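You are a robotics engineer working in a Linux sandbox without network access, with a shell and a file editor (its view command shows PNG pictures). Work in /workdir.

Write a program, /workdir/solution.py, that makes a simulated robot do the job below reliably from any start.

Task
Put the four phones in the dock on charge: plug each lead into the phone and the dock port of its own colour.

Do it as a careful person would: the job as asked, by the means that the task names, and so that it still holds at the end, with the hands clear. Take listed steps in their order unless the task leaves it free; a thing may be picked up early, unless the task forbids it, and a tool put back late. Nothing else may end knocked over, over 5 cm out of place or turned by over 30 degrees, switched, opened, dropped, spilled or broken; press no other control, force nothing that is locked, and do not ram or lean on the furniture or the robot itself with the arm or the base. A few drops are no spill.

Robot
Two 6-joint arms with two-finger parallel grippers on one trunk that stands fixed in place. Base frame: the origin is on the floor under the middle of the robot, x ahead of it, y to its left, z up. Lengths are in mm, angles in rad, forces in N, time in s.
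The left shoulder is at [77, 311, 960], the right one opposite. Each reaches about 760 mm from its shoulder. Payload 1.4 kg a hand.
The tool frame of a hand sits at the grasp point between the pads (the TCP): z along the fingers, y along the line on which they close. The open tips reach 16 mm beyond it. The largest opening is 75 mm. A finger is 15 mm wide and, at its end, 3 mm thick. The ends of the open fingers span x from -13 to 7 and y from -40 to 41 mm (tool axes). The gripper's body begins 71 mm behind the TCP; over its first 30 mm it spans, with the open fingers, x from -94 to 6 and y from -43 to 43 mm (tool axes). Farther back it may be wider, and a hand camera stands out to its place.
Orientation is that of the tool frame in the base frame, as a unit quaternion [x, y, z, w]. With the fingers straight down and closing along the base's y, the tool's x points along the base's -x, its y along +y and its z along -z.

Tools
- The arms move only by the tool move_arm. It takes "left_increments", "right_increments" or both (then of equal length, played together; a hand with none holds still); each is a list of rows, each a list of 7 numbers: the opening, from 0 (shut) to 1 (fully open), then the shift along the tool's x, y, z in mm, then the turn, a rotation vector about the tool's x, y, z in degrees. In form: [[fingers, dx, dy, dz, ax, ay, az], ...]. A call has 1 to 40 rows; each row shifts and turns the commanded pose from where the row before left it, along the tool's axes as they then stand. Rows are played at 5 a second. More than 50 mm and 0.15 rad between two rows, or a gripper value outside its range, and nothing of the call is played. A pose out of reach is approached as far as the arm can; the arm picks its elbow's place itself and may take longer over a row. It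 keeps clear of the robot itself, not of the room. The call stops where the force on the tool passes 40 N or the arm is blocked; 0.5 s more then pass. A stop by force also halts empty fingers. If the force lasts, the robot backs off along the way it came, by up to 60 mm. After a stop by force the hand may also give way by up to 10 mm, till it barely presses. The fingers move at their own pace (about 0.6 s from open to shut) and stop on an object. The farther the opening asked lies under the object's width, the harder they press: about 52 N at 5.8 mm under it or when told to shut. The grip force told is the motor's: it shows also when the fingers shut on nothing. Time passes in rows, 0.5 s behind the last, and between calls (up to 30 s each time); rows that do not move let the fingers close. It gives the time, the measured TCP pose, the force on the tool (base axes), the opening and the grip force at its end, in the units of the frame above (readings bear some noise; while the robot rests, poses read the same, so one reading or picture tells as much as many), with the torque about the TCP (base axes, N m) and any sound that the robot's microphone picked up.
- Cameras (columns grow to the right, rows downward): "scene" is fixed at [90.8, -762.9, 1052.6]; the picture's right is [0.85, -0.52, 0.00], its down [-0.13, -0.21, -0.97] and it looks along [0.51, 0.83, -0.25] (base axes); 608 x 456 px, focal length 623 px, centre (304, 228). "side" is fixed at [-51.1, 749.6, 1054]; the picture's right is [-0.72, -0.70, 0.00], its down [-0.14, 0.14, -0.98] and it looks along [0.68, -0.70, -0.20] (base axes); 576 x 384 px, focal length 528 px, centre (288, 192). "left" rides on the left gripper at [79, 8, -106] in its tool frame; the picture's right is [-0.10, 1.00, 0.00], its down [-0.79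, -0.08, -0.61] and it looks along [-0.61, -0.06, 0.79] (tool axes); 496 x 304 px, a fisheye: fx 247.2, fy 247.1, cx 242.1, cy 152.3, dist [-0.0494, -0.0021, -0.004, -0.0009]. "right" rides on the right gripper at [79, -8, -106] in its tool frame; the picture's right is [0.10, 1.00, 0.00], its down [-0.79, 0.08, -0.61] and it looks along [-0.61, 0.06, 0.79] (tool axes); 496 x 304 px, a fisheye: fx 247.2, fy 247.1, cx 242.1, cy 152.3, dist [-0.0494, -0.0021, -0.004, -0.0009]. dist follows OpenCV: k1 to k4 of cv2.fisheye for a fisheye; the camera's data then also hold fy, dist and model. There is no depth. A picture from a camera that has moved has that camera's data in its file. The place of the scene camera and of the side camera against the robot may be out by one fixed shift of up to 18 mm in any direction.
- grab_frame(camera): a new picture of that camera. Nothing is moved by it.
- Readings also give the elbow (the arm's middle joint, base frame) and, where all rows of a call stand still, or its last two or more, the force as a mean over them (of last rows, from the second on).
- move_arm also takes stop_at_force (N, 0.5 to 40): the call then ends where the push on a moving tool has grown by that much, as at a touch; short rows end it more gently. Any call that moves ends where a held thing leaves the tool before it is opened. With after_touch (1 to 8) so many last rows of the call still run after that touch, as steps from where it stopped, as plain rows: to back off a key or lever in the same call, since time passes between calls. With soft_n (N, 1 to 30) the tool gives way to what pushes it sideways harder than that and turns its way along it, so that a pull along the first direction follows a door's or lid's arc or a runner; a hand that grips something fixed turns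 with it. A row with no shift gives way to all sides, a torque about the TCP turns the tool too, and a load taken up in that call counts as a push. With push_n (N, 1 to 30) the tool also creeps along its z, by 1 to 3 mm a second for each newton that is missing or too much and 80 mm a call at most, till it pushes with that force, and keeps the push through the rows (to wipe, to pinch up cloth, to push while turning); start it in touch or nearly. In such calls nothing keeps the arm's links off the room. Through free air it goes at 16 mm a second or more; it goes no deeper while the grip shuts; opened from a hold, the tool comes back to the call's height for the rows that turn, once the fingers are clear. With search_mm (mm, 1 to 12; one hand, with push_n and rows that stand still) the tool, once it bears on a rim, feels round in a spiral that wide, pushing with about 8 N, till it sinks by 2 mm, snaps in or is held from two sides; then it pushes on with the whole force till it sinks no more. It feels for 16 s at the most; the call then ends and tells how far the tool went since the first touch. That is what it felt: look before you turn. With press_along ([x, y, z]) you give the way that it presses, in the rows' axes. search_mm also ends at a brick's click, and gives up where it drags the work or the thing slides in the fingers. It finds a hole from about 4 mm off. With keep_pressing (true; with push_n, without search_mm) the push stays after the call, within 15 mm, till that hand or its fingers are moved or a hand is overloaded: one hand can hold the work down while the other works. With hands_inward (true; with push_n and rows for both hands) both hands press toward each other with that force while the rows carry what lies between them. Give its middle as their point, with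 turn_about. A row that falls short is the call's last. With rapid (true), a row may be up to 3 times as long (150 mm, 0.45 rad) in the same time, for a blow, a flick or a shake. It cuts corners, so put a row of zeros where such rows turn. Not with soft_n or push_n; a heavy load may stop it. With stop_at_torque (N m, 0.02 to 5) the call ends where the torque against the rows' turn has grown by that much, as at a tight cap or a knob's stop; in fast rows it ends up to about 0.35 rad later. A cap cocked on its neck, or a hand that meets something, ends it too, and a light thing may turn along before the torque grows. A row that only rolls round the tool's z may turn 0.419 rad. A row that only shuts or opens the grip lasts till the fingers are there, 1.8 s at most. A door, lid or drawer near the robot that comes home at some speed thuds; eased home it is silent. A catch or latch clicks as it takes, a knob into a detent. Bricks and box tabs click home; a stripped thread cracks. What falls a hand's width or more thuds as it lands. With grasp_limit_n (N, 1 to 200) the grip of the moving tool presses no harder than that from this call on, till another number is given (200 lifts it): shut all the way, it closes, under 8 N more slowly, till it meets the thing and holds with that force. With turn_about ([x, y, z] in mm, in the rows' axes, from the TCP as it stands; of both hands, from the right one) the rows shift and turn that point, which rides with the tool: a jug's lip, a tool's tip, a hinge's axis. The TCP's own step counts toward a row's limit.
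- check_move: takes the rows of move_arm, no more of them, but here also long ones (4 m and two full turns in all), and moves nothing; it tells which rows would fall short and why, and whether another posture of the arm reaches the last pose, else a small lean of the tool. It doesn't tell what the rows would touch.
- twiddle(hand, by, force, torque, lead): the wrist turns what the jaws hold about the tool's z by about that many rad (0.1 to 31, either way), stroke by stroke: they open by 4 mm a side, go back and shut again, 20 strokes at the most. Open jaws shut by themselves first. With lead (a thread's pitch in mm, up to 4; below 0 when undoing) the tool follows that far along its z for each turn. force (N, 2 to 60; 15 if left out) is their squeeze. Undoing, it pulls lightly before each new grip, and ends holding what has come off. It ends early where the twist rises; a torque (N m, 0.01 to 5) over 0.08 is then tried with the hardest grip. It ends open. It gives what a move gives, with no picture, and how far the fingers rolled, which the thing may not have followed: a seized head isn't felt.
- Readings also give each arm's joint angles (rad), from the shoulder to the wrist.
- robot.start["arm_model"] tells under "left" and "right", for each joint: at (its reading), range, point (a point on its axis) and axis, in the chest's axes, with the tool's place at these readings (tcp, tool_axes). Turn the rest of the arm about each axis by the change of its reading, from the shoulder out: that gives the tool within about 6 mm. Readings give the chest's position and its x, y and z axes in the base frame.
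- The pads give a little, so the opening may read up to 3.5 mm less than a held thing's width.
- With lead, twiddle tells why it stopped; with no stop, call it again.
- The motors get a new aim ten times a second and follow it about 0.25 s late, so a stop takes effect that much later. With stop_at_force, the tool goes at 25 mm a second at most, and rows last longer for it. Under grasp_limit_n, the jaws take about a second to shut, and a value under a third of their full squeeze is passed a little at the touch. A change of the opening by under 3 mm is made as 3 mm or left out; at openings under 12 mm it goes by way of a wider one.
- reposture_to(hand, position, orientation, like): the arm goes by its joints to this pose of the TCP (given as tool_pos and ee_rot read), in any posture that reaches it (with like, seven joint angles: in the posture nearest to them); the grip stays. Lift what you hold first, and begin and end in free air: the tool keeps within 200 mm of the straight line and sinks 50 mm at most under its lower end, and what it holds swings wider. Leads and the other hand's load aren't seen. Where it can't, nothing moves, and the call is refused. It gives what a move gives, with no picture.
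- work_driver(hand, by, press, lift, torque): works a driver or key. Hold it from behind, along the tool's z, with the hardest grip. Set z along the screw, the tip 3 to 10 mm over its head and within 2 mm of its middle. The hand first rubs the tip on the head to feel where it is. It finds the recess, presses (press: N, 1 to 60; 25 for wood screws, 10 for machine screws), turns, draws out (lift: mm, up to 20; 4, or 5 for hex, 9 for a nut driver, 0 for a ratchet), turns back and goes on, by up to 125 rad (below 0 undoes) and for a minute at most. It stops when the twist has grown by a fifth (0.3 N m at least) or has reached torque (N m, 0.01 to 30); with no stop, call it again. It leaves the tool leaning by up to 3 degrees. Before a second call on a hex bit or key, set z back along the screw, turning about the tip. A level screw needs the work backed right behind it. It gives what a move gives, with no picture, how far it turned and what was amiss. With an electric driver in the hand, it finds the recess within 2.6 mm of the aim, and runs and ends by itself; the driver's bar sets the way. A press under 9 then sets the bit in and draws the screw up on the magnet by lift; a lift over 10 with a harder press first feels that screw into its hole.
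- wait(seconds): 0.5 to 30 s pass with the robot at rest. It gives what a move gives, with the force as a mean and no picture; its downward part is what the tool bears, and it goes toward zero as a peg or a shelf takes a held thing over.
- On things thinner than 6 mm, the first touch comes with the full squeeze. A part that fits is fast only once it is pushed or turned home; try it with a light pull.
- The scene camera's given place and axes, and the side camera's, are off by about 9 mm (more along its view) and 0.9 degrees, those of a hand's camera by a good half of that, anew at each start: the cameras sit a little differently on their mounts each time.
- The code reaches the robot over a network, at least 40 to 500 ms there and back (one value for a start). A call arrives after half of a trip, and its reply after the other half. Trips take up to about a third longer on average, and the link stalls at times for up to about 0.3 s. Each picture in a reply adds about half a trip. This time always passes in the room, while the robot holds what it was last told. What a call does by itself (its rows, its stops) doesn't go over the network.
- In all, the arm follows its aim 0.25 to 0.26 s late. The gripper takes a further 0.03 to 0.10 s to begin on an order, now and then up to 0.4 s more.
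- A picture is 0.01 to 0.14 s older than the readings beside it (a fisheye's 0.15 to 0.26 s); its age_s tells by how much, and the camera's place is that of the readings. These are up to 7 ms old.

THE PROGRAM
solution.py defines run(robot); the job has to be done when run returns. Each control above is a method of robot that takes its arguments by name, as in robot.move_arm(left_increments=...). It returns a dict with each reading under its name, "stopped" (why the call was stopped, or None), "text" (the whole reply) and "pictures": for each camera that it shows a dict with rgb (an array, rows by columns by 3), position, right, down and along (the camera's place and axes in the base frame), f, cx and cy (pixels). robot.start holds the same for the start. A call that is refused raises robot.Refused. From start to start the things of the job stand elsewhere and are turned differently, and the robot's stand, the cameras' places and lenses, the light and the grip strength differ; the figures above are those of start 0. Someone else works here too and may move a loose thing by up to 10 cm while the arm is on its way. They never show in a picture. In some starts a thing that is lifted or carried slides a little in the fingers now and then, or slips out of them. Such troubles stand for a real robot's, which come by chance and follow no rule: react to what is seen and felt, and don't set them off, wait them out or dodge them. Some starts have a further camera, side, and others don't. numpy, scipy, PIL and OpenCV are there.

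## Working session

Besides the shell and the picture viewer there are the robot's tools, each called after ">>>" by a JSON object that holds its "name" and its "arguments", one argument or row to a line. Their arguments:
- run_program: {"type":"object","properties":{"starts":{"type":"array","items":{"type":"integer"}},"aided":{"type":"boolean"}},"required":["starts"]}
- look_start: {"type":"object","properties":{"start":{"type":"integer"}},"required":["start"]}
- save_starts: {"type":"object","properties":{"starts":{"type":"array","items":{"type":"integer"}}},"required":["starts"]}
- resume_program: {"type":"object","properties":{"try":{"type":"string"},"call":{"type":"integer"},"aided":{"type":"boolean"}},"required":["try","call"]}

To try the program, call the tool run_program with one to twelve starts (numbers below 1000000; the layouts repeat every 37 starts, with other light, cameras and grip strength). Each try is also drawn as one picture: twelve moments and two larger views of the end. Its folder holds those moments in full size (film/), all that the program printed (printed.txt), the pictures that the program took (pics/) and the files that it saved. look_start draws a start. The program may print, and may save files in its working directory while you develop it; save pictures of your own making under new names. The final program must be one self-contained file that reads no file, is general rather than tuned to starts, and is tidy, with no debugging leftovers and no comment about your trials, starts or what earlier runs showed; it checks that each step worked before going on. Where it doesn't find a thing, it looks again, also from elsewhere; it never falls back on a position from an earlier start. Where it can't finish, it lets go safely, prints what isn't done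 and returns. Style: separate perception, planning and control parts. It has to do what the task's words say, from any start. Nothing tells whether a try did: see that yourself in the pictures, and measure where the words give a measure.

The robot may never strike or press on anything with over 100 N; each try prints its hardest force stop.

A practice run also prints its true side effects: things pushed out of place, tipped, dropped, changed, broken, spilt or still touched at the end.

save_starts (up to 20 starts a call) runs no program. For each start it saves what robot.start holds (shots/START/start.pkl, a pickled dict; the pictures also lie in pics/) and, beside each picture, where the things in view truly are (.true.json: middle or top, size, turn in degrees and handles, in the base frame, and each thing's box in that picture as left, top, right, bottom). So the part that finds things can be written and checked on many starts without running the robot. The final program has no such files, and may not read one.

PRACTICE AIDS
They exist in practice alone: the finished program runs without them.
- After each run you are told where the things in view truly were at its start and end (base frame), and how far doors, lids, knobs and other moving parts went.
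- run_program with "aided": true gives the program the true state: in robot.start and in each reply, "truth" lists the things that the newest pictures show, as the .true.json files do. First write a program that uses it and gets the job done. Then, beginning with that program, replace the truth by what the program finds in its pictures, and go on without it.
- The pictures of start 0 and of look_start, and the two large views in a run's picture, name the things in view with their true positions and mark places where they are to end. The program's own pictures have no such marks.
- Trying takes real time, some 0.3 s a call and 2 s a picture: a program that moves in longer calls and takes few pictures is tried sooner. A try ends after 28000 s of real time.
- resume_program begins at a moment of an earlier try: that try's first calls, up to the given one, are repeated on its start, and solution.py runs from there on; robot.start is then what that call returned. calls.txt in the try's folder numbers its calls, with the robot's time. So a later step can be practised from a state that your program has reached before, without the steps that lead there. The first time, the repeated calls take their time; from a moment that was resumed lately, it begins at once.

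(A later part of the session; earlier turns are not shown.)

```bash
cd /workdir; ls; wc -l src/*; cat src/a_head.py src/b_perception.py
```

```text
bak
dev
pics
runs
shots
solution.py
src
start0
v
  144 src/a_head.py
  488 src/b_perception.py
  141 src/c_model.py
  287 src/d_planning.py
  443 src/e_control.py
  236 src/f_job.py
 1739 total
"""Put the four phones in the dock on charge.

Each lead goes with its wide plug into the dock port of its colour and with its slim plug
into the phone of its colour. All fine work is guided by the hand cameras.

Lengths are in mm, forces in N and turns in degrees (joint angles in rad). Unless said
otherwise, poses are in the dock frame: its origin lies on the bench under the middle of the
dock's front, x points into the dock, y to the left and z up.
"""
import contextlib
import copy
import functools
import itertools
import re
from collections import namedtuple

import cv2
import numpy as np
from scipy.ndimage import gaussian_filter1d, maximum_filter
from scipy.optimize import least_squares
from scipy.spatial.transform import Rotation

# ======================================================================================
# Shapes of the things and of the hand
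# ======================================================================================

# The body of a plug and the length of its metal tip.
PlugShape = namedtuple("PlugShape", "name length width height tip")
WIDE = PlugShape("wide", 26.0, 16.0, 9.0, 9.0)
SLIM = PlugShape("slim", 23.0, 13.0, 8.0, 7.0)
PLUG_ROUNDING = 1.0

COLOURS = ("yellow", "purple", "green", "orange")
BENCH_HEIGHT = 720.0
DOCK_DEPTH, DOCK_HALF_WIDTH, DOCK_TOP = 144.0, 185.0, 58.0
# Lowest and highest corners of the dock's body and of the phones on it.
DOCK_BOXES = [((0, -DOCK_HALF_WIDTH, 0), (DOCK_DEPTH, DOCK_HALF_WIDTH, 44)), ((0, -170, 0), (DOCK_DEPTH, 170, DOCK_TOP))]
RAILS_Y, RAIL_TOP = (164.0, 82.0, 0.0, -82.0, -164.0), 54.0
DOCK_PORTS_Y, DOCK_PORT_Z = (164.0, 82.0, -82.0, -164.0), 22.0
PHONE_PORTS_Y, PHONE_PORT_Z = (123.0, 41.0, -41.0, -123.0), 51.0

FULL_OPENING = 75.0
# The corner of the fingertips on the camera's side, in the tool frame. A "hand pose" has its
# origin there and the tool's axes.
TIP_CORNER = np.array([7.0, 0.0, 16.0])
# Sections of a finger in the hand frame: z, x of its far edge, thickness.
FINGER_SECTIONS = np.array([[0, -11, 3], [-16, -23, 6], [-36, -42, 17], [-56, -67, 29], [-74, -101, 38]], float)

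X_AXIS, Y_AXIS, Z_AXIS = np.eye(3)


class Trouble(Exception):
    """A step did not work out."""


# ======================================================================================
# Geometry
# ======================================================================================

def frame(rotation=None, origin=(0.0, 0.0, 0.0)):
    pose = np.eye(4)
    if rotation is not None:
        pose[:3, :3] = rotation
    pose[:3, 3] = origin
    return pose


def invert(pose):
    return frame(pose[:3, :3].T, -pose[:3, :3].T @ pose[:3, 3])


def carry(pose, points):
    return np.asarray(points, float) @ pose[:3, :3].T + pose[:3, 3]


def twist(vector):
    """The pose of a shift and a rotation vector."""
    return frame(cv2.Rodrigues(np.radians(np.asarray(vector[3:], float)))[0], vector[:3])


def untwist(pose):
    return np.r_[pose[:3, 3], Rotation.from_matrix(pose[:3, :3]).as_rotvec(degrees=True)]


def level(x, y, z, yaw=0.0):
    return twist([x, y, z, 0, 0, yaw])


def shifted(pose, by):
    return frame(pose[:3, :3], pose[:3, 3] + by)


def apart(pose, other):
    return float(np.linalg.norm(pose[:3, 3] - other[:3, 3]))


def heading(pose):
    """The yaw of a plug or of a hand, read from its y axis."""
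    return float(np.degrees(np.arctan2(-pose[0, 1], pose[1, 1])))


def at_height(pose, height):
    return shifted(pose, (0, 0, height - pose[2, 3]))


def flat(pose, height=0.0):
    """A level pose with the place and the heading of this one."""
    return level(*pose[:2, 3], height, heading(pose))


def hand_at(site, tilt, roll=0.0):
    """Fingers down at a level site, leaning back by tilt so that the camera looks along its x."""
    return site @ twist([0, 0, 0, roll, 0, 0]) @ twist([0, 0, 0, 0, 180 - tilt, 0])


def hand_pose(point, yaw, tilt):
    return hand_at(level(*point, yaw), tilt)


def unit(vectors):
    return vectors / (np.linalg.norm(vectors, axis=-1, keepdims=True) + 1e-9)


def rotation_of(columns):
    u, _, vt = np.linalg.svd(np.array(columns, float).T)
    return u @ vt


def in_sight(points, eye, boxes):
    """Which points can be seen from eye past the boxes."""
    seen = np.ones(points.shape[:-1], bool)
    for low, high in boxes:
        near, far = ((np.asarray(corner) + margin - eye) / (points - eye + 1e-9) for corner, margin in ((low, -2), (high, 2)))
        seen &= np.minimum(near, far).max(axis=-1) > np.minimum(1, np.maximum(near, far).min(axis=-1))
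    return seen


def port_pose(slot, shape):
    """The pose of a plug that is home in its port."""
    if shape is WIDE:
        return level(0, DOCK_PORTS_Y[slot], DOCK_PORT_Z)
    return level(0, PHONE_PORTS_Y[slot], PHONE_PORT_Z)


# ======================================================================================
# Perception
# ======================================================================================

# Spans of (log(R/G), log(B/G)) from glare to shade: the four colours, then grey, wood and other things around.
HUE_SPANS = np.array([[[0.17, -0.92], [0.2, -2.1]], [[0.22, 0.5], [0.55, 0.95]], [[-0.58, -0.36], [-1.2, -0.58]],
                      [[0.48, -0.52], [0.72, -1.25]], [[0, 0], [0.17, -0.56]], [[-0.15, -0.5], [0, -0.6]],
                      [[-0.55, 0.08], [-0.4, 0.6]], [[0.55, 0], [1.5, 0]]], np.float32)
HUES = HUE_SPANS.mean(axis=1)
DARK = -1

# Points on the edges of a model, with the way out of its paint, the way along the edge and the
# index of the paint's colour (or DARK).
Outline = namedtuple("Outline", "points outward along paint")
Fit = namedtuple("Fit", "values pose information inliers share snugness")


def join(outlines):
    return Outline(*(np.concatenate(parts) for parts in zip(*outlines)))


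def select(outline, keep):
    return Outline(*(part[keep] for part in outline))


def edge(start, end, places, outward, paint):
    start, end = np.asarray(start, float), np.asarray(end, float)
    count = len(places)
    return Outline(start + np.outer(places, end - start), np.tile(outward, (count, 1)).astype(float),
                   np.tile(unit(end - start), (count, 1)), np.full(count, paint))


def rectangle(middle, half_u, half_v, counts, paint, hole=False):
    """The outline of a painted rectangle, or of a rectangular hole in paint."""
    sides = []
    for across, along, count in ((half_v, half_u, counts[0]), (half_u, half_v, counts[1])):
        places = np.linspace(0.14, 0.86, count) if count > 1 else [0.5]
        for side in (across, -across):
            sides.append(edge(middle + side - along, middle + side + along, places,
                              unit(-side if hole else side), paint))
    return join(sides)


def dock_outline(paints, eye, plug_boxes):
    """The coloured squares on the dock's front, the ports and the screens, as far as seen from eye."""
    front, top = [], []
    for slot, paint in enumerate(paints):
        port, phone_port = port_pose(slot, WIDE)[:3, 3], port_pose(slot, SLIM)[:3, 3]
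        front += [rectangle(port - 0.8 * Z_AXIS, 15 * Y_AXIS, 14.65 * Z_AXIS, (8, 8), paint),
                  rectangle(port, 7.05 * Y_AXIS, 3.25 * Z_AXIS, (5, 1), paint, hole=True),
                  rectangle(phone_port, 5.5 * Y_AXIS, 2.2 * Z_AXIS, (4, 2), paint, hole=True)]
        screen = np.array([69.8, phone_port[1], DOCK_TOP])
        top.append(rectangle(screen, 63.7 * X_AXIS, 30.5 * Y_AXIS, (14, 6), paint, hole=True))
    outline = join([select(face, unit(eye - face.points) @ normal > 0.14)
                    for face, normal in ((join(front), -X_AXIS), (join(top), Z_AXIS))])
    return select(outline, in_sight(outline.points, eye, plug_boxes))


def fingertip_outline(opening):
    """The fingertips as the hand's own camera sees them, in the hand frame."""
    parts = []
    for side in (1, -1):
        corners = np.array([[0, 5.6, -16], [0, 2.75, 0], [0, 0, 0], [-11, 0, -0.2], [-23, 0, -13.6]])
        corners[:, 1] = side * (corners[:, 1] + opening / 2)
        places = (np.linspace(0.05, 0.88, 8), (0.35, 0.5, 0.65), np.linspace(0.25, 0.9, 4), np.linspace(0.15, 0.95, 6))
        outwards = (side * Y_AXIS, Z_AXIS, -side * Y_AXIS, -side * Y_AXIS)
        parts += [edge(a, b, p, o, DARK) for a, b, p, o in zip(corners, corners[1:], places, outwards)]
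    return join(parts)


def plug_outline(shape, paint, eye):
    """The silhouette of a plug's body from eye, less what its cord hides.

    The plug frame has its origin where the metal tip leaves the body, and x along the tip.
    """
    half = np.array([shape.length, shape.width, shape.height]) / 2 - PLUG_ROUNDING
    middle = np.array([-shape.length / 2, 0, 0])
    parts = []
    for axis, count in enumerate((7, 9, 4)):
        along = np.eye(3)[axis]
        for signs in itertools.product((1, -1), repeat=2):
            corner = np.insert(np.array(signs, float), axis, 0.0)
            centre = middle + corner * half
            normal = unit(np.cross(along, eye - centre))
            normal *= np.sign(normal @ corner)
            if np.all(normal * corner >= 0):
                rim, reach = centre + PLUG_ROUNDING * normal, along * (half[axis] - 0.8)
                parts.append(edge(rim - reach, rim + reach, np.linspace(0, 1, count), normal, paint))
    outline = join(parts)
    cord = np.outer(-shape.length - np.arange(0, 22, 2.0), X_AXIS) - eye
    sights = unit(outline.points - eye)
    misses = np.linalg.norm(np.cross(sights[:, None], cord[None]), axis=2)
    return select(outline, (misses > np.interp(np.arange(11), (0, 5), (4.2, 3.3))).all(axis=1))


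class Picture:
    """A picture of a hand camera, with its lens and a map of how like each colour it is."""

    def __init__(self, data):
        self.rgb = data["rgb"].astype(np.float32)
        self.focal = np.array([data["f"], data.get("fy", data["f"])])
        self.centre = np.array([data["cx"], data["cy"]])
        self.lens = np.r_[np.array(data["dist"])[::-1], 1.0]
        self.read_pose = frame(rotation_of([data["right"], data["down"], data["along"]]), data["position"])
        smooth = cv2.GaussianBlur(self.rgb, (0, 0), 0.7) + 3
        self.hue = np.log(smooth[..., [0, 2]] / smooth[..., 1:2])
        offset, span = self.hue[:, :, None] - HUE_SPANS[:, 0], HUE_SPANS[:, 1] - HUE_SPANS[:, 0]
        offset -= np.clip((offset * span).sum(axis=-1) / (span ** 2).sum(axis=-1), 0, 1)[..., None] * span
        distance = (offset ** 2).sum(axis=-1) / (2 * 0.14 ** 2)
        weight = np.exp(distance.min(axis=-1, keepdims=True) - distance)
        self.brightness = smooth.max(axis=-1)
        lit = (cv2.GaussianBlur(self.brightness, (0, 0), 1.5) > 12).astype(np.float32)
        self.visible = cv2.erode(lit, np.ones((7, 7), np.uint8), borderValue=0)
        self.likeness = (weight / weight.sum(axis=-1, keepdims=True))[..., :4] * lit[..., None]

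    def project(self, points):
        radius = np.hypot(points[..., 0], points[..., 1]) + 1e-9
        angle = np.arctan2(radius, points[..., 2])
        bent = np.where(angle < 1.45, angle * np.polyval(self.lens, angle ** 2), 9.0)
        return points[..., :2] * (bent / radius)[..., None] * self.focal + self.centre

    @staticmethod
    def sample(image, pixels):
        flat = pixels.reshape(-1, 2).astype(np.float32)
        grid = np.vstack([flat, np.zeros((-len(flat) % 512, 2), np.float32)]).reshape(-1, 512, 2)
        values = cv2.remap(image, grid, None, cv2.INTER_LINEAR).reshape(-1, *image.shape[2:])
        return values[:len(flat)].reshape(pixels.shape[:-1] + image.shape[2:])

    def hide(self, points):
        """Take what a body with these corners covers out of the visible part."""
        hull = cv2.convexHull(np.rint(self.project(points)).astype(np.int32))
        cv2.fillConvexPoly(self.visible, hull, 0.0)
        cv2.polylines(self.visible, [hull], True, 0.0, 3)

    def hide_fingers(self, hand_in_camera, opening):
        for side in (1, -1):
            rings = [[[x, side * (opening / 2 + y), z] for x, y in ((0, 0), (0, thick), (far, 0), (far / 2, thick))]
                     for z, far, thick in FINGER_SECTIONS]
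            for low, high in zip(rings, rings[1:]):
                self.hide(carry(hand_in_camera, low + high))


def find_edges(picture, pose, outline, reach, masked, on_bench):
    """Search across each point of an outline for its edge, up to reach pixels either way.

    Returns the places found, the directions of search and which of them can be trusted.
    """
    pixels = picture.project(carry(pose, outline.points))
    along = unit(picture.project(carry(pose, outline.points + outline.along)) - pixels)
    across = np.c_[along[:, 1], -along[:, 0]]
    scale = ((picture.project(carry(pose, outline.points + outline.outward)) - pixels) * across).sum(axis=1)
    across *= np.sign(scale)[:, None]
    steps = np.arange(-reach - 3, reach + 3.01, 0.5)
    line = pixels[:, None] + steps[:, None] * across[:, None]
    rgb = sum(picture.sample(picture.rgb, line + 0.8 * k * along[:, None]) for k in (-1, 0, 1)) / 3
    change = 2 * gaussian_filter1d(rgb, 1.2, axis=1, order=1)
    contrast = np.linalg.norm(change - 0.6 * change.mean(axis=2, keepdims=True), axis=2)
    inner, outer = slice(2, -10), slice(10, -2)
    if DARK in outline.paint:
        light = rgb.max(axis=2)
        fitting = 1.0 * (light[:, outer] > 1.4 * light[:, inner]) * (light[:, inner] < 110)
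    else:
        likeness = np.take_along_axis(picture.sample(picture.likeness, line), outline.paint[:, None, None], 2)[..., 0]
        colour = np.linalg.norm(rgb - rgb.mean(axis=2, keepdims=True), axis=2) * likeness
        fitting = np.where((likeness[:, inner] > 0.3) & (colour[:, outer] < 0.6 * colour[:, inner]), 1.0, 0.25 * (reach <= 2))
        if on_bench:
            hue = picture.sample(picture.hue, line)
            gain = ((hue[:, inner] - hue[:, outer]) * unit(HUES[outline.paint, None] - hue[:, outer])).sum(axis=2)
            plain = picture.sample(picture.likeness, line)[:, outer].sum(axis=2) < 0.3
            fitting = np.maximum(fitting, plain * np.clip((gain - 0.06) / 0.25, 0, 1))
    fitting *= (contrast[:, 6:-6] >= contrast[:, 5:-7]) & (contrast[:, 6:-6] > contrast[:, 7:-5])
    score = fitting * contrast[:, 6:-6] * np.exp(-0.5 * (steps[6:-6] / (0.8 * reach)) ** 2)
    rows, best = np.arange(len(pixels)), score.argmax(axis=1) + 6
    before, peak, after = contrast[rows, best - 1], contrast[rows, best], contrast[rows, best + 1]
    offset = steps[best] + 0.25 * np.clip((before - after) / np.minimum(before - 2 * peak + after, -1e-6), -2, 2)
    seen = np.abs(scale) > 0.25
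    if masked:
        seen &= picture.sample(picture.visible, pixels) > 0.99
    return pixels + offset[:, None] * across, across, seen & (score.max(axis=1) > 1.2), seen


< truncated lines 343-385 >
...e.sample(light, inside), -0.3, 0.7).sum(axis=1)
    start = np.r_[shifts[score.argmax()], 0, 0, 0]
    fits = [fit_outline(picture, outline, lambda v: invert(given_mount @ twist(v)), [8, 8, 15, 0.4, 0.4, 0.4],
                        start, masked=False) for picture in pictures]
    best = max(fit.share for fit in fits)
    good = [fit.values for fit in fits if fit.share > 0.8 * best]
    return given_mount @ twist(np.median(good, axis=0)) if best > 0.8 else None


def dock_marks():
    """Points that show the colour of a slot (positive weight) or must not: x, y, z, slot, weight."""
    marks = []
    for slot, (port_y, phone_y) in enumerate(zip(DOCK_PORTS_Y, PHONE_PORTS_Y)):
        marks += [(0, port_y + y, DOCK_PORT_Z + z, slot, 1.0) for y in (-10, 10) for z in (-9, 8)]
        marks += [(0, port_y + y, DOCK_PORT_Z + z, slot, -0.7) for y, z in ((-24, 0), (24, 0), (0, -23))]
        marks += [(0, phone_y + y, PHONE_PORT_Z + 1, slot, 1.0) for y in (-26, -14, 14, 26)]
        marks += [(x, phone_y + y, DOCK_TOP - 1, slot, 0.7) for x in (20, 55, 90, 125) for y in (-33.5, 33.5)]
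        marks += [(x, phone_y + y, DOCK_TOP, slot, -0.7) for x in (22, 110) for y in (-16, 16)]
    return np.array(marks, float)


def score_dock_poses(picture, poses, blur):
    """For each pose of the dock in the camera, how well each slot shows each colour."""
    marks = dock_marks()
    points = np.einsum("kij,nj->kni", poses[:, :3, :3], marks[:, :3]) + poses[:, None, :3, 3]
    shown = picture.sample(cv2.GaussianBlur(picture.likeness, (0, 0), blur), picture.project(points))
    return (shown * marks[:, 4, None].astype(np.float32)).reshape(len(poses), 4, -1, 4).sum(axis=2)


def search_dock(picture, camera):
    """Search the bench for the dock. Returns its pose in camera's frame of reference and the
    colours of its slots from left to right, or None."""
    orders = np.array(list(itertools.permutations(range(4))))
    to_camera = invert(camera)
    best, spans = np.array([470.0, 0.0, BENCH_HEIGHT, 0.0]), ((220, 7), (330, 7), (0, 1), (24, 6))
    for blur in (3.0, 1.5, 0.8):
        grid = best + np.array(list(itertools.product(*(np.arange(-s, s + 0.1, step) for s, step in spans))))
        turns = Rotation.from_rotvec(np.outer(grid[:, 3], Z_AXIS), degrees=True).as_matrix()
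        poses = np.tile(np.eye(4), (len(grid), 1, 1))
        poses[:, :3, :3], poses[:, :3, 3] = turns, grid[:, :3]
        shown = np.concatenate([score_dock_poses(picture, to_camera @ part, blur)
                                for part in np.array_split(poses, 1 + len(poses) // 4000)])
        totals = shown[:, np.arange(4), orders].sum(axis=2)
        index, order = np.unravel_index(totals.argmax(), totals.shape)
        best, spans = grid[index], ((18, 3), (18, 3), (18, 6), (6, 1.5))
    if totals.max() < 14 or np.sort(shown[index, np.arange(4), orders[order]])[1] < 1.5:
        return None
    return level(*best), tuple(orders[order])


def fit_dock(picture, hand, mount, doubt, paints, plug_boxes):
    """Fit the dock's edges; the values are the correction of the expected hand pose, whose
    covariance is doubt."""
    outline = dock_outline(paints, (hand @ mount)[:3, 3], plug_boxes)
    if len(outline.points) < 30:
        return None
    spread = 2 * np.sqrt(np.diag(doubt)) + 0.3

    def place(values):
        return invert(hand @ twist(values) @ mount)

    fit = fit_outline(picture, outline, place, spread)
    start, scatter = np.zeros(6), np.linalg.cholesky(doubt + 1e-4 * np.eye(6))
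    if fit.share < 0.75:
        random = np.random.default_rng(0)
        for size, blur in ((1.3, 3.0), (0.5, 1.5), (0.2, 0.8)):
            trials = start + size * random.normal(size=(1500, 6)) @ scatter.T
            shown = score_dock_poses(picture, np.array([place(trial) for trial in trials]), blur)
            start = trials[shown[:, np.arange(4), paints].sum(axis=1).argmax()]
        fit = max(fit, fit_outline(picture, outline, place, spread, start, (5, 3, 2, 1.5)), key=lambda f: f.inliers)
    return fit if fit.share > 0.58 and fit.inliers > 35 else None


def fit_plug(picture, camera, shape, paint, pose, spread, reaches=(3, 2, 1.5), with_front=True):
    """Fit a plug's silhouette near an expected pose. Returns the fit and the pose found."""
    centre = frame(origin=(-shape.length / 2, 0, 0))

    def outline(eye):
        edges = plug_outline(shape, paint, eye)
        return select(edges, with_front | (edges.points[:, 0] < -3))

    fit = fit_outline(picture, outline, lambda v: invert(camera) @ pose @ centre @ twist(v) @ invert(centre),
                      spread, reaches=reaches)
    return fit, camera @ fit.pose


class BenchMap:
    """A picture's colours laid out on the bench at the height of a lying plug, 1 mm a cell.

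    What the fingers or the given boxes hide is left out.
    """

    def __init__(self, picture, camera, boxes, middle, radius):
        self.corner = np.asarray(middle[:2], float) - radius
        x, y = np.meshgrid(*(self.corner[:, None] + np.arange(2 * radius + 1)))
        cells, eye = np.dstack([x, y, np.full_like(x, 4.5)]), camera[:3, 3]
        pixels = picture.project(carry(invert(camera), cells))
        seen = (picture.sample(picture.visible, pixels) > 0.99) & (np.hypot(x - eye[0], y - eye[1]) < 2.2 * eye[2])
        self.seen = (seen & in_sight(cells, eye, boxes)).astype(np.float32)
        self.likeness = picture.sample(picture.likeness, pixels) * self.seen[..., None]

    def at(self, points):
        return Picture.sample(self.likeness, np.asarray(points)[..., :2] - self.corner)

    def share_seen(self, points):
        return Picture.sample(self.seen, np.asarray(points)[..., :2] - self.corner).mean()

    def is_bare(self, paint, place):
        """Whether the bench shows about a place, but no plug of this colour."""
        disc = [place[:2] + (x, y) for x in range(-12, 13, 2) for y in range(-12, 13, 2) if np.hypot(x, y) <= 12]
        seen = self.share_seen(disc)
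        return seen > 0.5 and self.at(disc)[:, paint].mean() < 0.25 * seen

    def plug_candidates(self, paint, count):
        """The most plug-like places of a colour: the body's middle and its yaw."""
        x, y = np.meshgrid(*[np.arange(-24, 25.0)] * 2)
        yaws = np.arange(-180, 180, 7.5)
        image = np.ascontiguousarray(self.likeness[..., paint])
        scores = []
        for yaw in np.radians(yaws):
            along, across = x * np.cos(yaw) + y * np.sin(yaw), y * np.cos(yaw) - x * np.sin(yaw)
            body = (np.abs(along) < 11) & (np.abs(across) < 5.5)
            neck = (np.abs(along + 18) < 4) & (np.abs(across) < 2)
            shoulders = (np.abs(along + 19) < 3) & (np.abs(np.abs(across) - 6) < 1.5)
            ahead = (np.abs(along - 19.5) < 2.5) & (np.abs(across) < 7)
            sides = []
            for side in (1, -1):
                flank = (np.abs(along) < 12) & (np.abs(across - 11.5 * side) < 2)
                parts = (1, body), (0.4, neck), (-0.3, shoulders), (-0.7, flank), (-0.5, ahead)
                kernel = sum(weight * part / part.sum() for weight, part in parts).astype(np.float32)
                sides.append(cv2.filter2D(image, -1, kernel, borderType=cv2.BORDER_CONSTANT))
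            # The lead's other plug may lie against one side.
            scores.append(0.7 * np.maximum(*sides) + 0.3 * np.minimum(*sides))
        score = np.max(scores, axis=0)
        peaks = np.argwhere((score == maximum_filter(score, 15)) & (score > 0.55))
        peaks = sorted(peaks, key=lambda peak: -score[tuple(peak)])[:count]
        return [(self.corner + (column, row), yaws[np.argmax([s[row, column] for s in scores])]) for row, column in peaks]

    def follow_cord(self, paint, plug, shape):
        """Poses along the cord from a plug's rear, 5 mm apart, each with x towards the plug."""
        bends = np.array([0, -5, 5, -10, 10, -18, 18, -28, 28])
        point, yaw, sites = carry(plug, [-shape.length - 8, 0, 0])[:2], heading(plug), []
        for _ in range(26):
            ways = -np.c_[np.cos(np.radians(yaw + bends)), np.sin(np.radians(yaw + bends))]
            shown = np.sqrt(self.at(point + ways[:, None] * np.arange(3, 16, 2)[:, None])[..., paint]).mean(axis=1)
            best = np.argmax(shown - 0.002 * np.abs(bends))
            point, yaw = point + 5 * ways[best], yaw + bends[best]
            sites.append(level(*point, 0, yaw))
        return sites

    def cord_near(self, paint, site):
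        """The pose of the cord next to an expected one, or None."""
        trials = [site @ level(0, y, 0, yaw) for y in np.arange(-16, 16.1, 1) for yaw in np.arange(-30, 31, 5)]
        strips = np.array([[[x, y, 0] for x in range(-12, 13, 2)] for y in (0, -1, 1, -6, 6)])
        scores = [self.at(carry(trial, strips))[..., paint].mean(axis=1) @ (0.4, 0.3, 0.3, -0.5, -0.5) for trial in trials]
        return trials[np.argmax(scores)] if max(scores) > 0.25 else None


# A plug seen lying on the bench: how well it fitted, from how far, and the map that it was found on.
Lying = namedtuple("Lying", "shape paint pose quality distance bench")


def middle_of(plug):
    return carry(plug.pose, -plug.shape.length / 2 * X_AXIS)


def coincide(plug, other):
    """Whether two sightings are of the same body."""
    return np.linalg.norm((middle_of(plug) - middle_of(other))[:2]) < 12


def best_reading(sightings, worth):
    """The sightings, one of each shape at the most, that are worth most together."""
    pairs = [pair for pair in itertools.combinations(sightings, 2) if pair[0].shape is not pair[1].shape and not coincide(*pair)]
    return list(max([(), *zip(sightings), *pairs], key=lambda plugs: sum(map(worth, plugs))))


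def find_plugs(picture, camera, bench, paint, shapes):
    """The plugs of one lead that a picture shows lying on the bench."""
    found = []
    for place, yaw in bench.plug_candidates(paint, 4):
        for shape in shapes:
            pose = level(*place, shape.height / 2, yaw) @ level(shape.length / 2, 0, 0)
            fit, pose = fit_plug(picture, camera, shape, paint, pose, [8, 8, 1.5, 2, 2, 15], (5, 3, 2, 1.5))
            rim = carry(pose, [[x, y, 0] for x in (-shape.length - 3, 2) for y in (-3, 3)])
            neck = bench.at(carry(pose, [[-shape.length - 4, 0, 0]]))[0, paint]
            tip = picture.sample(picture.likeness, picture.project(carry(fit.pose, [[3.5, 0, shape.height / 2]])))[0, paint]
            if fit.share > 0.5 and fit.inliers >= 10 and bench.share_seen(rim) > 0.7 and neck > 0.3:
                quality = fit.snugness - abs(fit.values[2]) / 20 - 0.4 * tip
                found.append(Lying(shape, paint, pose, quality, apart(camera, pose), bench))
    return best_reading(found, lambda plug: plug.quality - 0.37)


def merge_sightings(old, new, bench):
    """Of two sightings of one body the newer is kept, unless it is from much farther away. An
    old one is also dropped where a new map shows the bench bare."""
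    old = [plug for plug in old if not bench.is_bare(plug.paint, middle_of(plug))
           and not any(coincide(plug, other) and other.distance < plug.distance + 40 for other in new)]
    return old + [plug for plug in new if not any(coincide(plug, other) for other in old)]


def refine_plug(picture, camera, shape, paint, pose):
    """The pose of a plug that lies at a known height near an expected one, or None."""
    fits = [fit_plug(picture, camera, shape, paint, pose @ level(x, y, 0), [4, 4, 0.3, 1, 1, 4], (5, 3, 2, 1.5))
            for x, y in ((0, 0), (-7, 0), (7, 0), (0, 5), (0, -5), (-7, 5), (-7, -5))]
    fit, pose = max(fits, key=lambda entry: entry[0].inliers)
    return pose if fit.share > 0.45 and fit.inliers >= 10 else None


def paint_shown(picture, camera, shape, paint, pose):
    """How much of its colour shows on the rear half of a plug that is expected to have this pose."""
    rear = [[x - shape.length, y, shape.height / 2] for x in (1.5, 5, 9) for y in (-3.5, 0, 3.5)]
    return picture.sample(picture.likeness, picture.project(carry(invert(camera) @ pose, rear)))[:, paint].mean()


def find_held_plug(picture, mount, shape, paint, held):
    """The pose of a plug between the pads (in the hand frame), or None if it does not show.

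    It was taken as held, but may have slid or tipped since. That shows in three edges: its tint
    begins at the bottom of its rear and ends at the front of its top, and the light changes
    between these two faces.
    """
    eye = carry(invert(held), mount[:3, 3])
    pivot = frame(origin=(13 - shape.length, 0, 0))
    across = unit(np.cross(Y_AXIS, eye - pivot[:3, 3]))
    offsets = np.arange(-9, 9.01, 0.1)
    tint, top = picture.hue @ unit(HUES[paint]).astype(np.float32), shape.height / 2 - 0.3
    corners = np.array([[0.3 - shape.length, 0, -top], [0.3 - shape.length, 0, top], [-1.4, 0, top]])

    def step_in(image, corner, shares):
        line = corner + np.outer(shares, shape.width * Y_AXIS)
        pixels = picture.project(carry(invert(mount) @ held, line + offsets[:, None, None] * across))
        return 10 * gaussian_filter1d(picture.sample(image, pixels).mean(axis=1), 4, order=1)

    flanks, middle = np.array([-0.38, -0.32, -0.26, 0.26, 0.32, 0.38]), np.linspace(-0.33, 0.33, 9)
    steps = (np.minimum(step_in(tint, corners[0], flanks), 0.3),
             np.minimum(np.abs(step_in(np.log(picture.brightness + 5), corners[1], flanks)), 0.25),
             -2 * step_in(tint, corners[2], middle))
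    best = (0, None, None)
    for pitch in np.arange(-30, 30.1, 0.5):
        tipped = pivot @ twist([0, 0, 0, 0, pitch, 0]) @ invert(pivot)
        bottom, rear, front = (np.interp(offsets + moved, offsets, step) for moved, step in zip((carry(tipped, corners) - corners) @ across, steps))
        likely = 0.3 * np.exp(-(pitch / 5) ** 2 - (offsets / 1.5) ** 2) - (pitch / 50) ** 2
        score = (bottom + rear + front + likely) * (front > 0.2)
        if score.max() > best[0]:
            best = score.max(), pitch, offsets[score.argmax()] + (carry(tipped, corners[2]) - corners[2]) @ across
    if best[1] is None:
        return None
    tipped = pivot @ twist([0, 0, 0, 0, best[1] * np.clip(abs(best[1]) / 3 - 1, 0, 1), 0]) @ invert(pivot)
    return held @ shifted(tipped, (best[2] - (carry(tipped, corners[2]) - corners[2]) @ across) * across)


def find_seated_plug(picture, camera, shape, paint, port):
    """How far a plug stands out of its port, or None if it does not show there.

    Its front is left out of the fit, since the port around it has the same colour. Its cord may turn it a little.
    """
    fits = [fit_plug(picture, camera, shape, paint, port @ level(-out, 0, 0, yaw), [4, 0.4, 0.3, 0.4, 1, 0.7], with_front=False)
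            for yaw in (0, 3, -3, 6, -6) for out in (0, shape.tip / 2, shape.tip)]
    fit, pose = max(fits, key=lambda entry: entry[0].inliers)
    if fit.share < 0.45 or fit.inliers < 9 or paint_shown(picture, camera, shape, paint, pose) < 0.5:
        return None
    return port[0, 3] - pose[0, 3]
```

```bash
cd /workdir; sed -n 195,245p src/b_perception.py; cat src/c_model.py
```

```text
        noise = max(0.4, reach / 4)

        def misfit(trial):
            return ((picture.project(carry(place(trial), points)) - found) * across).sum(axis=1) / noise

        for _ in range(4):
            error = misfit(values)
            slopes = np.stack([(misfit(values + 0.01 * step) - error) / 0.01 for step in np.eye(len(values))], axis=1)
            weighted = slopes.T / (1 + error ** 2)
            information = weighted @ slopes / 2
            values -= np.linalg.solve(information + np.diag(spread ** -2), weighted @ error / 2 + values / spread ** 2)
    errors, count = np.abs(misfit(values)) * noise, max(1, seen.sum())
    inliers = int((errors < 0.7).sum())
    return Fit(values, place(values), information, inliers, inliers / count, np.exp(-2 * errors ** 2).sum() / count)


def find_camera_mount(pictures, given_mount):
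    """Where the camera truly sits on the hand, from pictures of the wide open fingers."""
    outline = fingertip_outline(FULL_OPENING)
    lateral = np.arange(-15, 15.1, 1.5)
    shifts = np.array(list(itertools.product(lateral, lateral, np.arange(-27, 27.1, 3))))
    to_camera = invert(given_mount)
    rim = carry(to_camera, outline.points)[None] - shifts[:, None]
    outward = 1.3 * outline.outward @ to_camera[:3, :3].T
    lens = pictures[0]
    inside, outside = lens.project(rim - outward), lens.project(rim + outward)
    score = 0
    for picture in pictures:
        light = np.log(picture.brightness + 10)
        score = score + np.clip(picture.sample(light, outside) - picture.sample(light, inside), -0.3, 0.7).sum(axis=1)
    start = np.r_[shifts[score.argmax()], 0, 0, 0]
    fits = [fit_outline(picture, outline, lambda v: invert(given_mount @ twist(v)), [8, 8, 15, 0.4, 0.4, 0.4],
                        start, masked=False) for picture in pictures]
    best = max(fit.share for fit in fits)
    good = [fit.values for fit in fits if fit.share > 0.8 * best]
    return given_mount @ twist(np.median(good, axis=0)) if best > 0.8 else None


def dock_marks():
    """Points that show the colour of a slot (positive weight) or must not: x, y, z, slot, weight."""
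    marks = []
    for slot, (port_y, phone_y) in enumerate(zip(DOCK_PORTS_Y, PHONE_PORTS_Y)):
        marks += [(0, port_y + y, DOCK_PORT_Z + z, slot, 1.0) for y in (-10, 10) for z in (-9, 8)]
        marks += [(0, port_y + y, DOCK_PORT_Z + z, slot, -0.7) for y, z in ((-24, 0), (24, 0), (0, -23))]
        marks += [(0, phone_y + y, PHONE_PORT_Z + 1, slot, 1.0) for y in (-26, -14, 14, 26)]
        marks += [(x, phone_y + y, DOCK_TOP - 1, slot, 0.7) for x in (20, 55, 90, 125) for y in (-33.5, 33.5)]
        marks += [(x, phone_y + y, DOCK_TOP, slot, -0.7) for x in (22, 110) for y in (-16, 16)]
    return np.array(marks, float)


def score_dock_poses(picture, poses, blur):
# ======================================================================================
# Models of an arm and of the dock
# ======================================================================================

class Chain:
    """An arm's kinematics as its motors read them: joint angles to hand pose in the base frame."""

    JOINTS = [0, 1, 3, 4, 5, 6]
    STIFFNESS = np.array([280.0, 300.0, 300.0, 15.0, 11.0, 10.0]) * 1000  # N mm / rad

    def __init__(self, start, side):
        model = start["arm_model"][side]
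        chest = np.array(start["chest position"])
        self.rest = np.array(model["at"])[self.JOINTS]
        self.limits = np.array(model["range"])[self.JOINTS]
        self.points = np.array(model["point"])[self.JOINTS] + chest
        self.axes = unit(np.array(model["axis"])[self.JOINTS])
        self.hand = frame(rotation_of(model["tool_axes"]), model["tcp"] + chest) @ frame(origin=TIP_CORNER)

    def forward(self, angles):
        """The hand pose and its Jacobian."""
        pose, points, axes = np.eye(4), [], []
        for point, axis, angle in zip(self.points, self.axes, angles - self.rest):
            points.append(carry(pose, point))
            axes.append(pose[:3, :3] @ axis)
            turn = cv2.Rodrigues(axis * angle)[0]
            pose = pose @ frame(turn, point - turn @ point)
        pose = pose @ self.hand
        return pose, np.c_[np.cross(axes, pose[:3, 3] - points), axes].T

    def inverse(self, target, angles, offsets=0.0):
        """The joint angles for a hand pose, found from angles near them, and by how much they miss it."""
        lever = np.repeat([1.0, 200.0], 3)
        for _ in range(30):
            pose, jacobian = self.forward(angles + offsets)
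            turn = cv2.Rodrigues(target[:3, :3] @ pose[:3, :3].T)[0].ravel()
            miss = np.r_[target[:3, 3] - pose[:3, 3], turn] * lever
            if np.linalg.norm(miss) < 0.003:
                break
            jacobian *= lever[:, None]
            step = np.linalg.solve(jacobian.T @ jacobian + 4 * np.eye(6), jacobian.T @ miss)
            angles = np.clip(angles + step * min(1.0, 0.4 / np.abs(step).max()), *self.limits.T)
        return angles, np.linalg.norm(miss)


class Calibration:
    """Where the hand truly is against the dock, given the joint readings: a Kalman filter.

    Its state is the dock's place and yaw in the base frame, the offsets of the joints, the
    offset of the hand, and a passing offset of the hand that fades as the arm moves on.
    """

    DOCK, JOINTS, HAND, PASSING = slice(0, 4), slice(4, 10), slice(10, 16), slice(16, 22)
    PASSING_SPREAD = np.repeat([1.5, 0.6], 3)

    def __init__(self, chain, dock):
        self.chain = chain
        self.state = np.r_[dock[:3, 3], heading(dock), np.zeros(18)]
        spread = np.r_[30, 30, 10, 8, 1.5, 1.5, 1.5, 4, 4, 4, 3, 3, 3, 1, 1, 1, self.PASSING_SPREAD]
        self.covariance = np.diag(spread ** 2.0)

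    @property
    def dock(self):
        return level(*self.state[self.DOCK])

    def hand(self, angles, state=None):
        state = self.state if state is None else state
        arm = self.chain.forward(angles + np.radians(state[self.JOINTS]))[0]
        return invert(level(*state[self.DOCK])) @ arm @ twist(state[self.HAND] + state[self.PASSING])

    def angles(self, hand, near):
        """The readings at which the hand has this pose, and by how much they miss it."""
        target = self.dock @ hand @ invert(twist(self.state[self.HAND] + self.state[self.PASSING]))
        return self.chain.inverse(target, near, np.radians(self.state[self.JOINTS]))

    def slopes(self, angles):
        back = invert(self.hand(angles))
        return np.stack([untwist(back @ self.hand(angles, self.state + 0.01 * step)) / 0.01
                         for step in np.eye(len(self.state))], axis=1)

    def doubt(self, angles):
        """The covariance of the hand's pose, in its own axes."""
        slopes = self.slopes(angles)
        return slopes @ self.covariance @ slopes.T

    def travel(self, distance):
        fading = np.ones(len(self.state))
        fading[self.PASSING] = np.exp(-distance / 200)
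        self.state *= fading
        self.covariance *= np.outer(fading, fading)
        self.covariance[self.PASSING, self.PASSING] += np.diag((1 - fading[self.PASSING] ** 2) * self.PASSING_SPREAD ** 2)

    def loosen(self, play):
        """Allow for the hand to have given way by about this much, unseen by the motors."""
        self.covariance[self.PASSING, self.PASSING] += np.diag(np.repeat([play, play / 3], 3) ** 2)

    def loosen_dock(self, play):
        """Allow for the dock to have slid by about this much."""
        self.covariance[self.DOCK, self.DOCK] += np.diag([play, play, 0, play / 3]) ** 2

    def absorb(self, angles, hand, information):
        """Take in a measured pose of the hand, with the information in it (in the hand's axes)."""
        before = self.state.copy()
        for _ in range(2):
            slopes = self.slopes(angles)
            surprise = untwist(invert(self.hand(angles)) @ hand) + slopes @ (self.state - before)
            shared = self.covariance @ slopes.T
            gain = shared @ np.linalg.solve(np.eye(6) + information @ slopes @ shared, information)
            self.state = before + gain @ surprise
        self.covariance -= gain @ shared.T
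        self.covariance = (self.covariance + self.covariance.T) / 2


class Dock:
    """What both arms know of the dock: its slots' colours, the ports that may hold a plug, and
    those whose plug has been pressed home."""

    def __init__(self):
        self.paints = None
        self.occupied, self.latched = set(), set()
        self.snaps = 0

    def hear(self, reply):
        """A plug snaps when it goes home and pops when it is pulled out."""
        words = re.findall("[a-z]+", reply["text"])
        self.snaps += "snap" in words
        if "pop" in words:
            self.latched.clear()

    def plug_boxes(self, cord=10):
        """The room that the plugged plugs take, with so much of their cords."""
        boxes = []
        for slot, shape in self.occupied:
            port, half = port_pose(slot, shape)[:3, 3], np.array([0, shape.width, shape.height]) / 2
            boxes.append((port - half - (shape.length + cord) * X_AXIS, port + half))
        return boxes

    def boxes(self):
        return DOCK_BOXES + self.plug_boxes()
```

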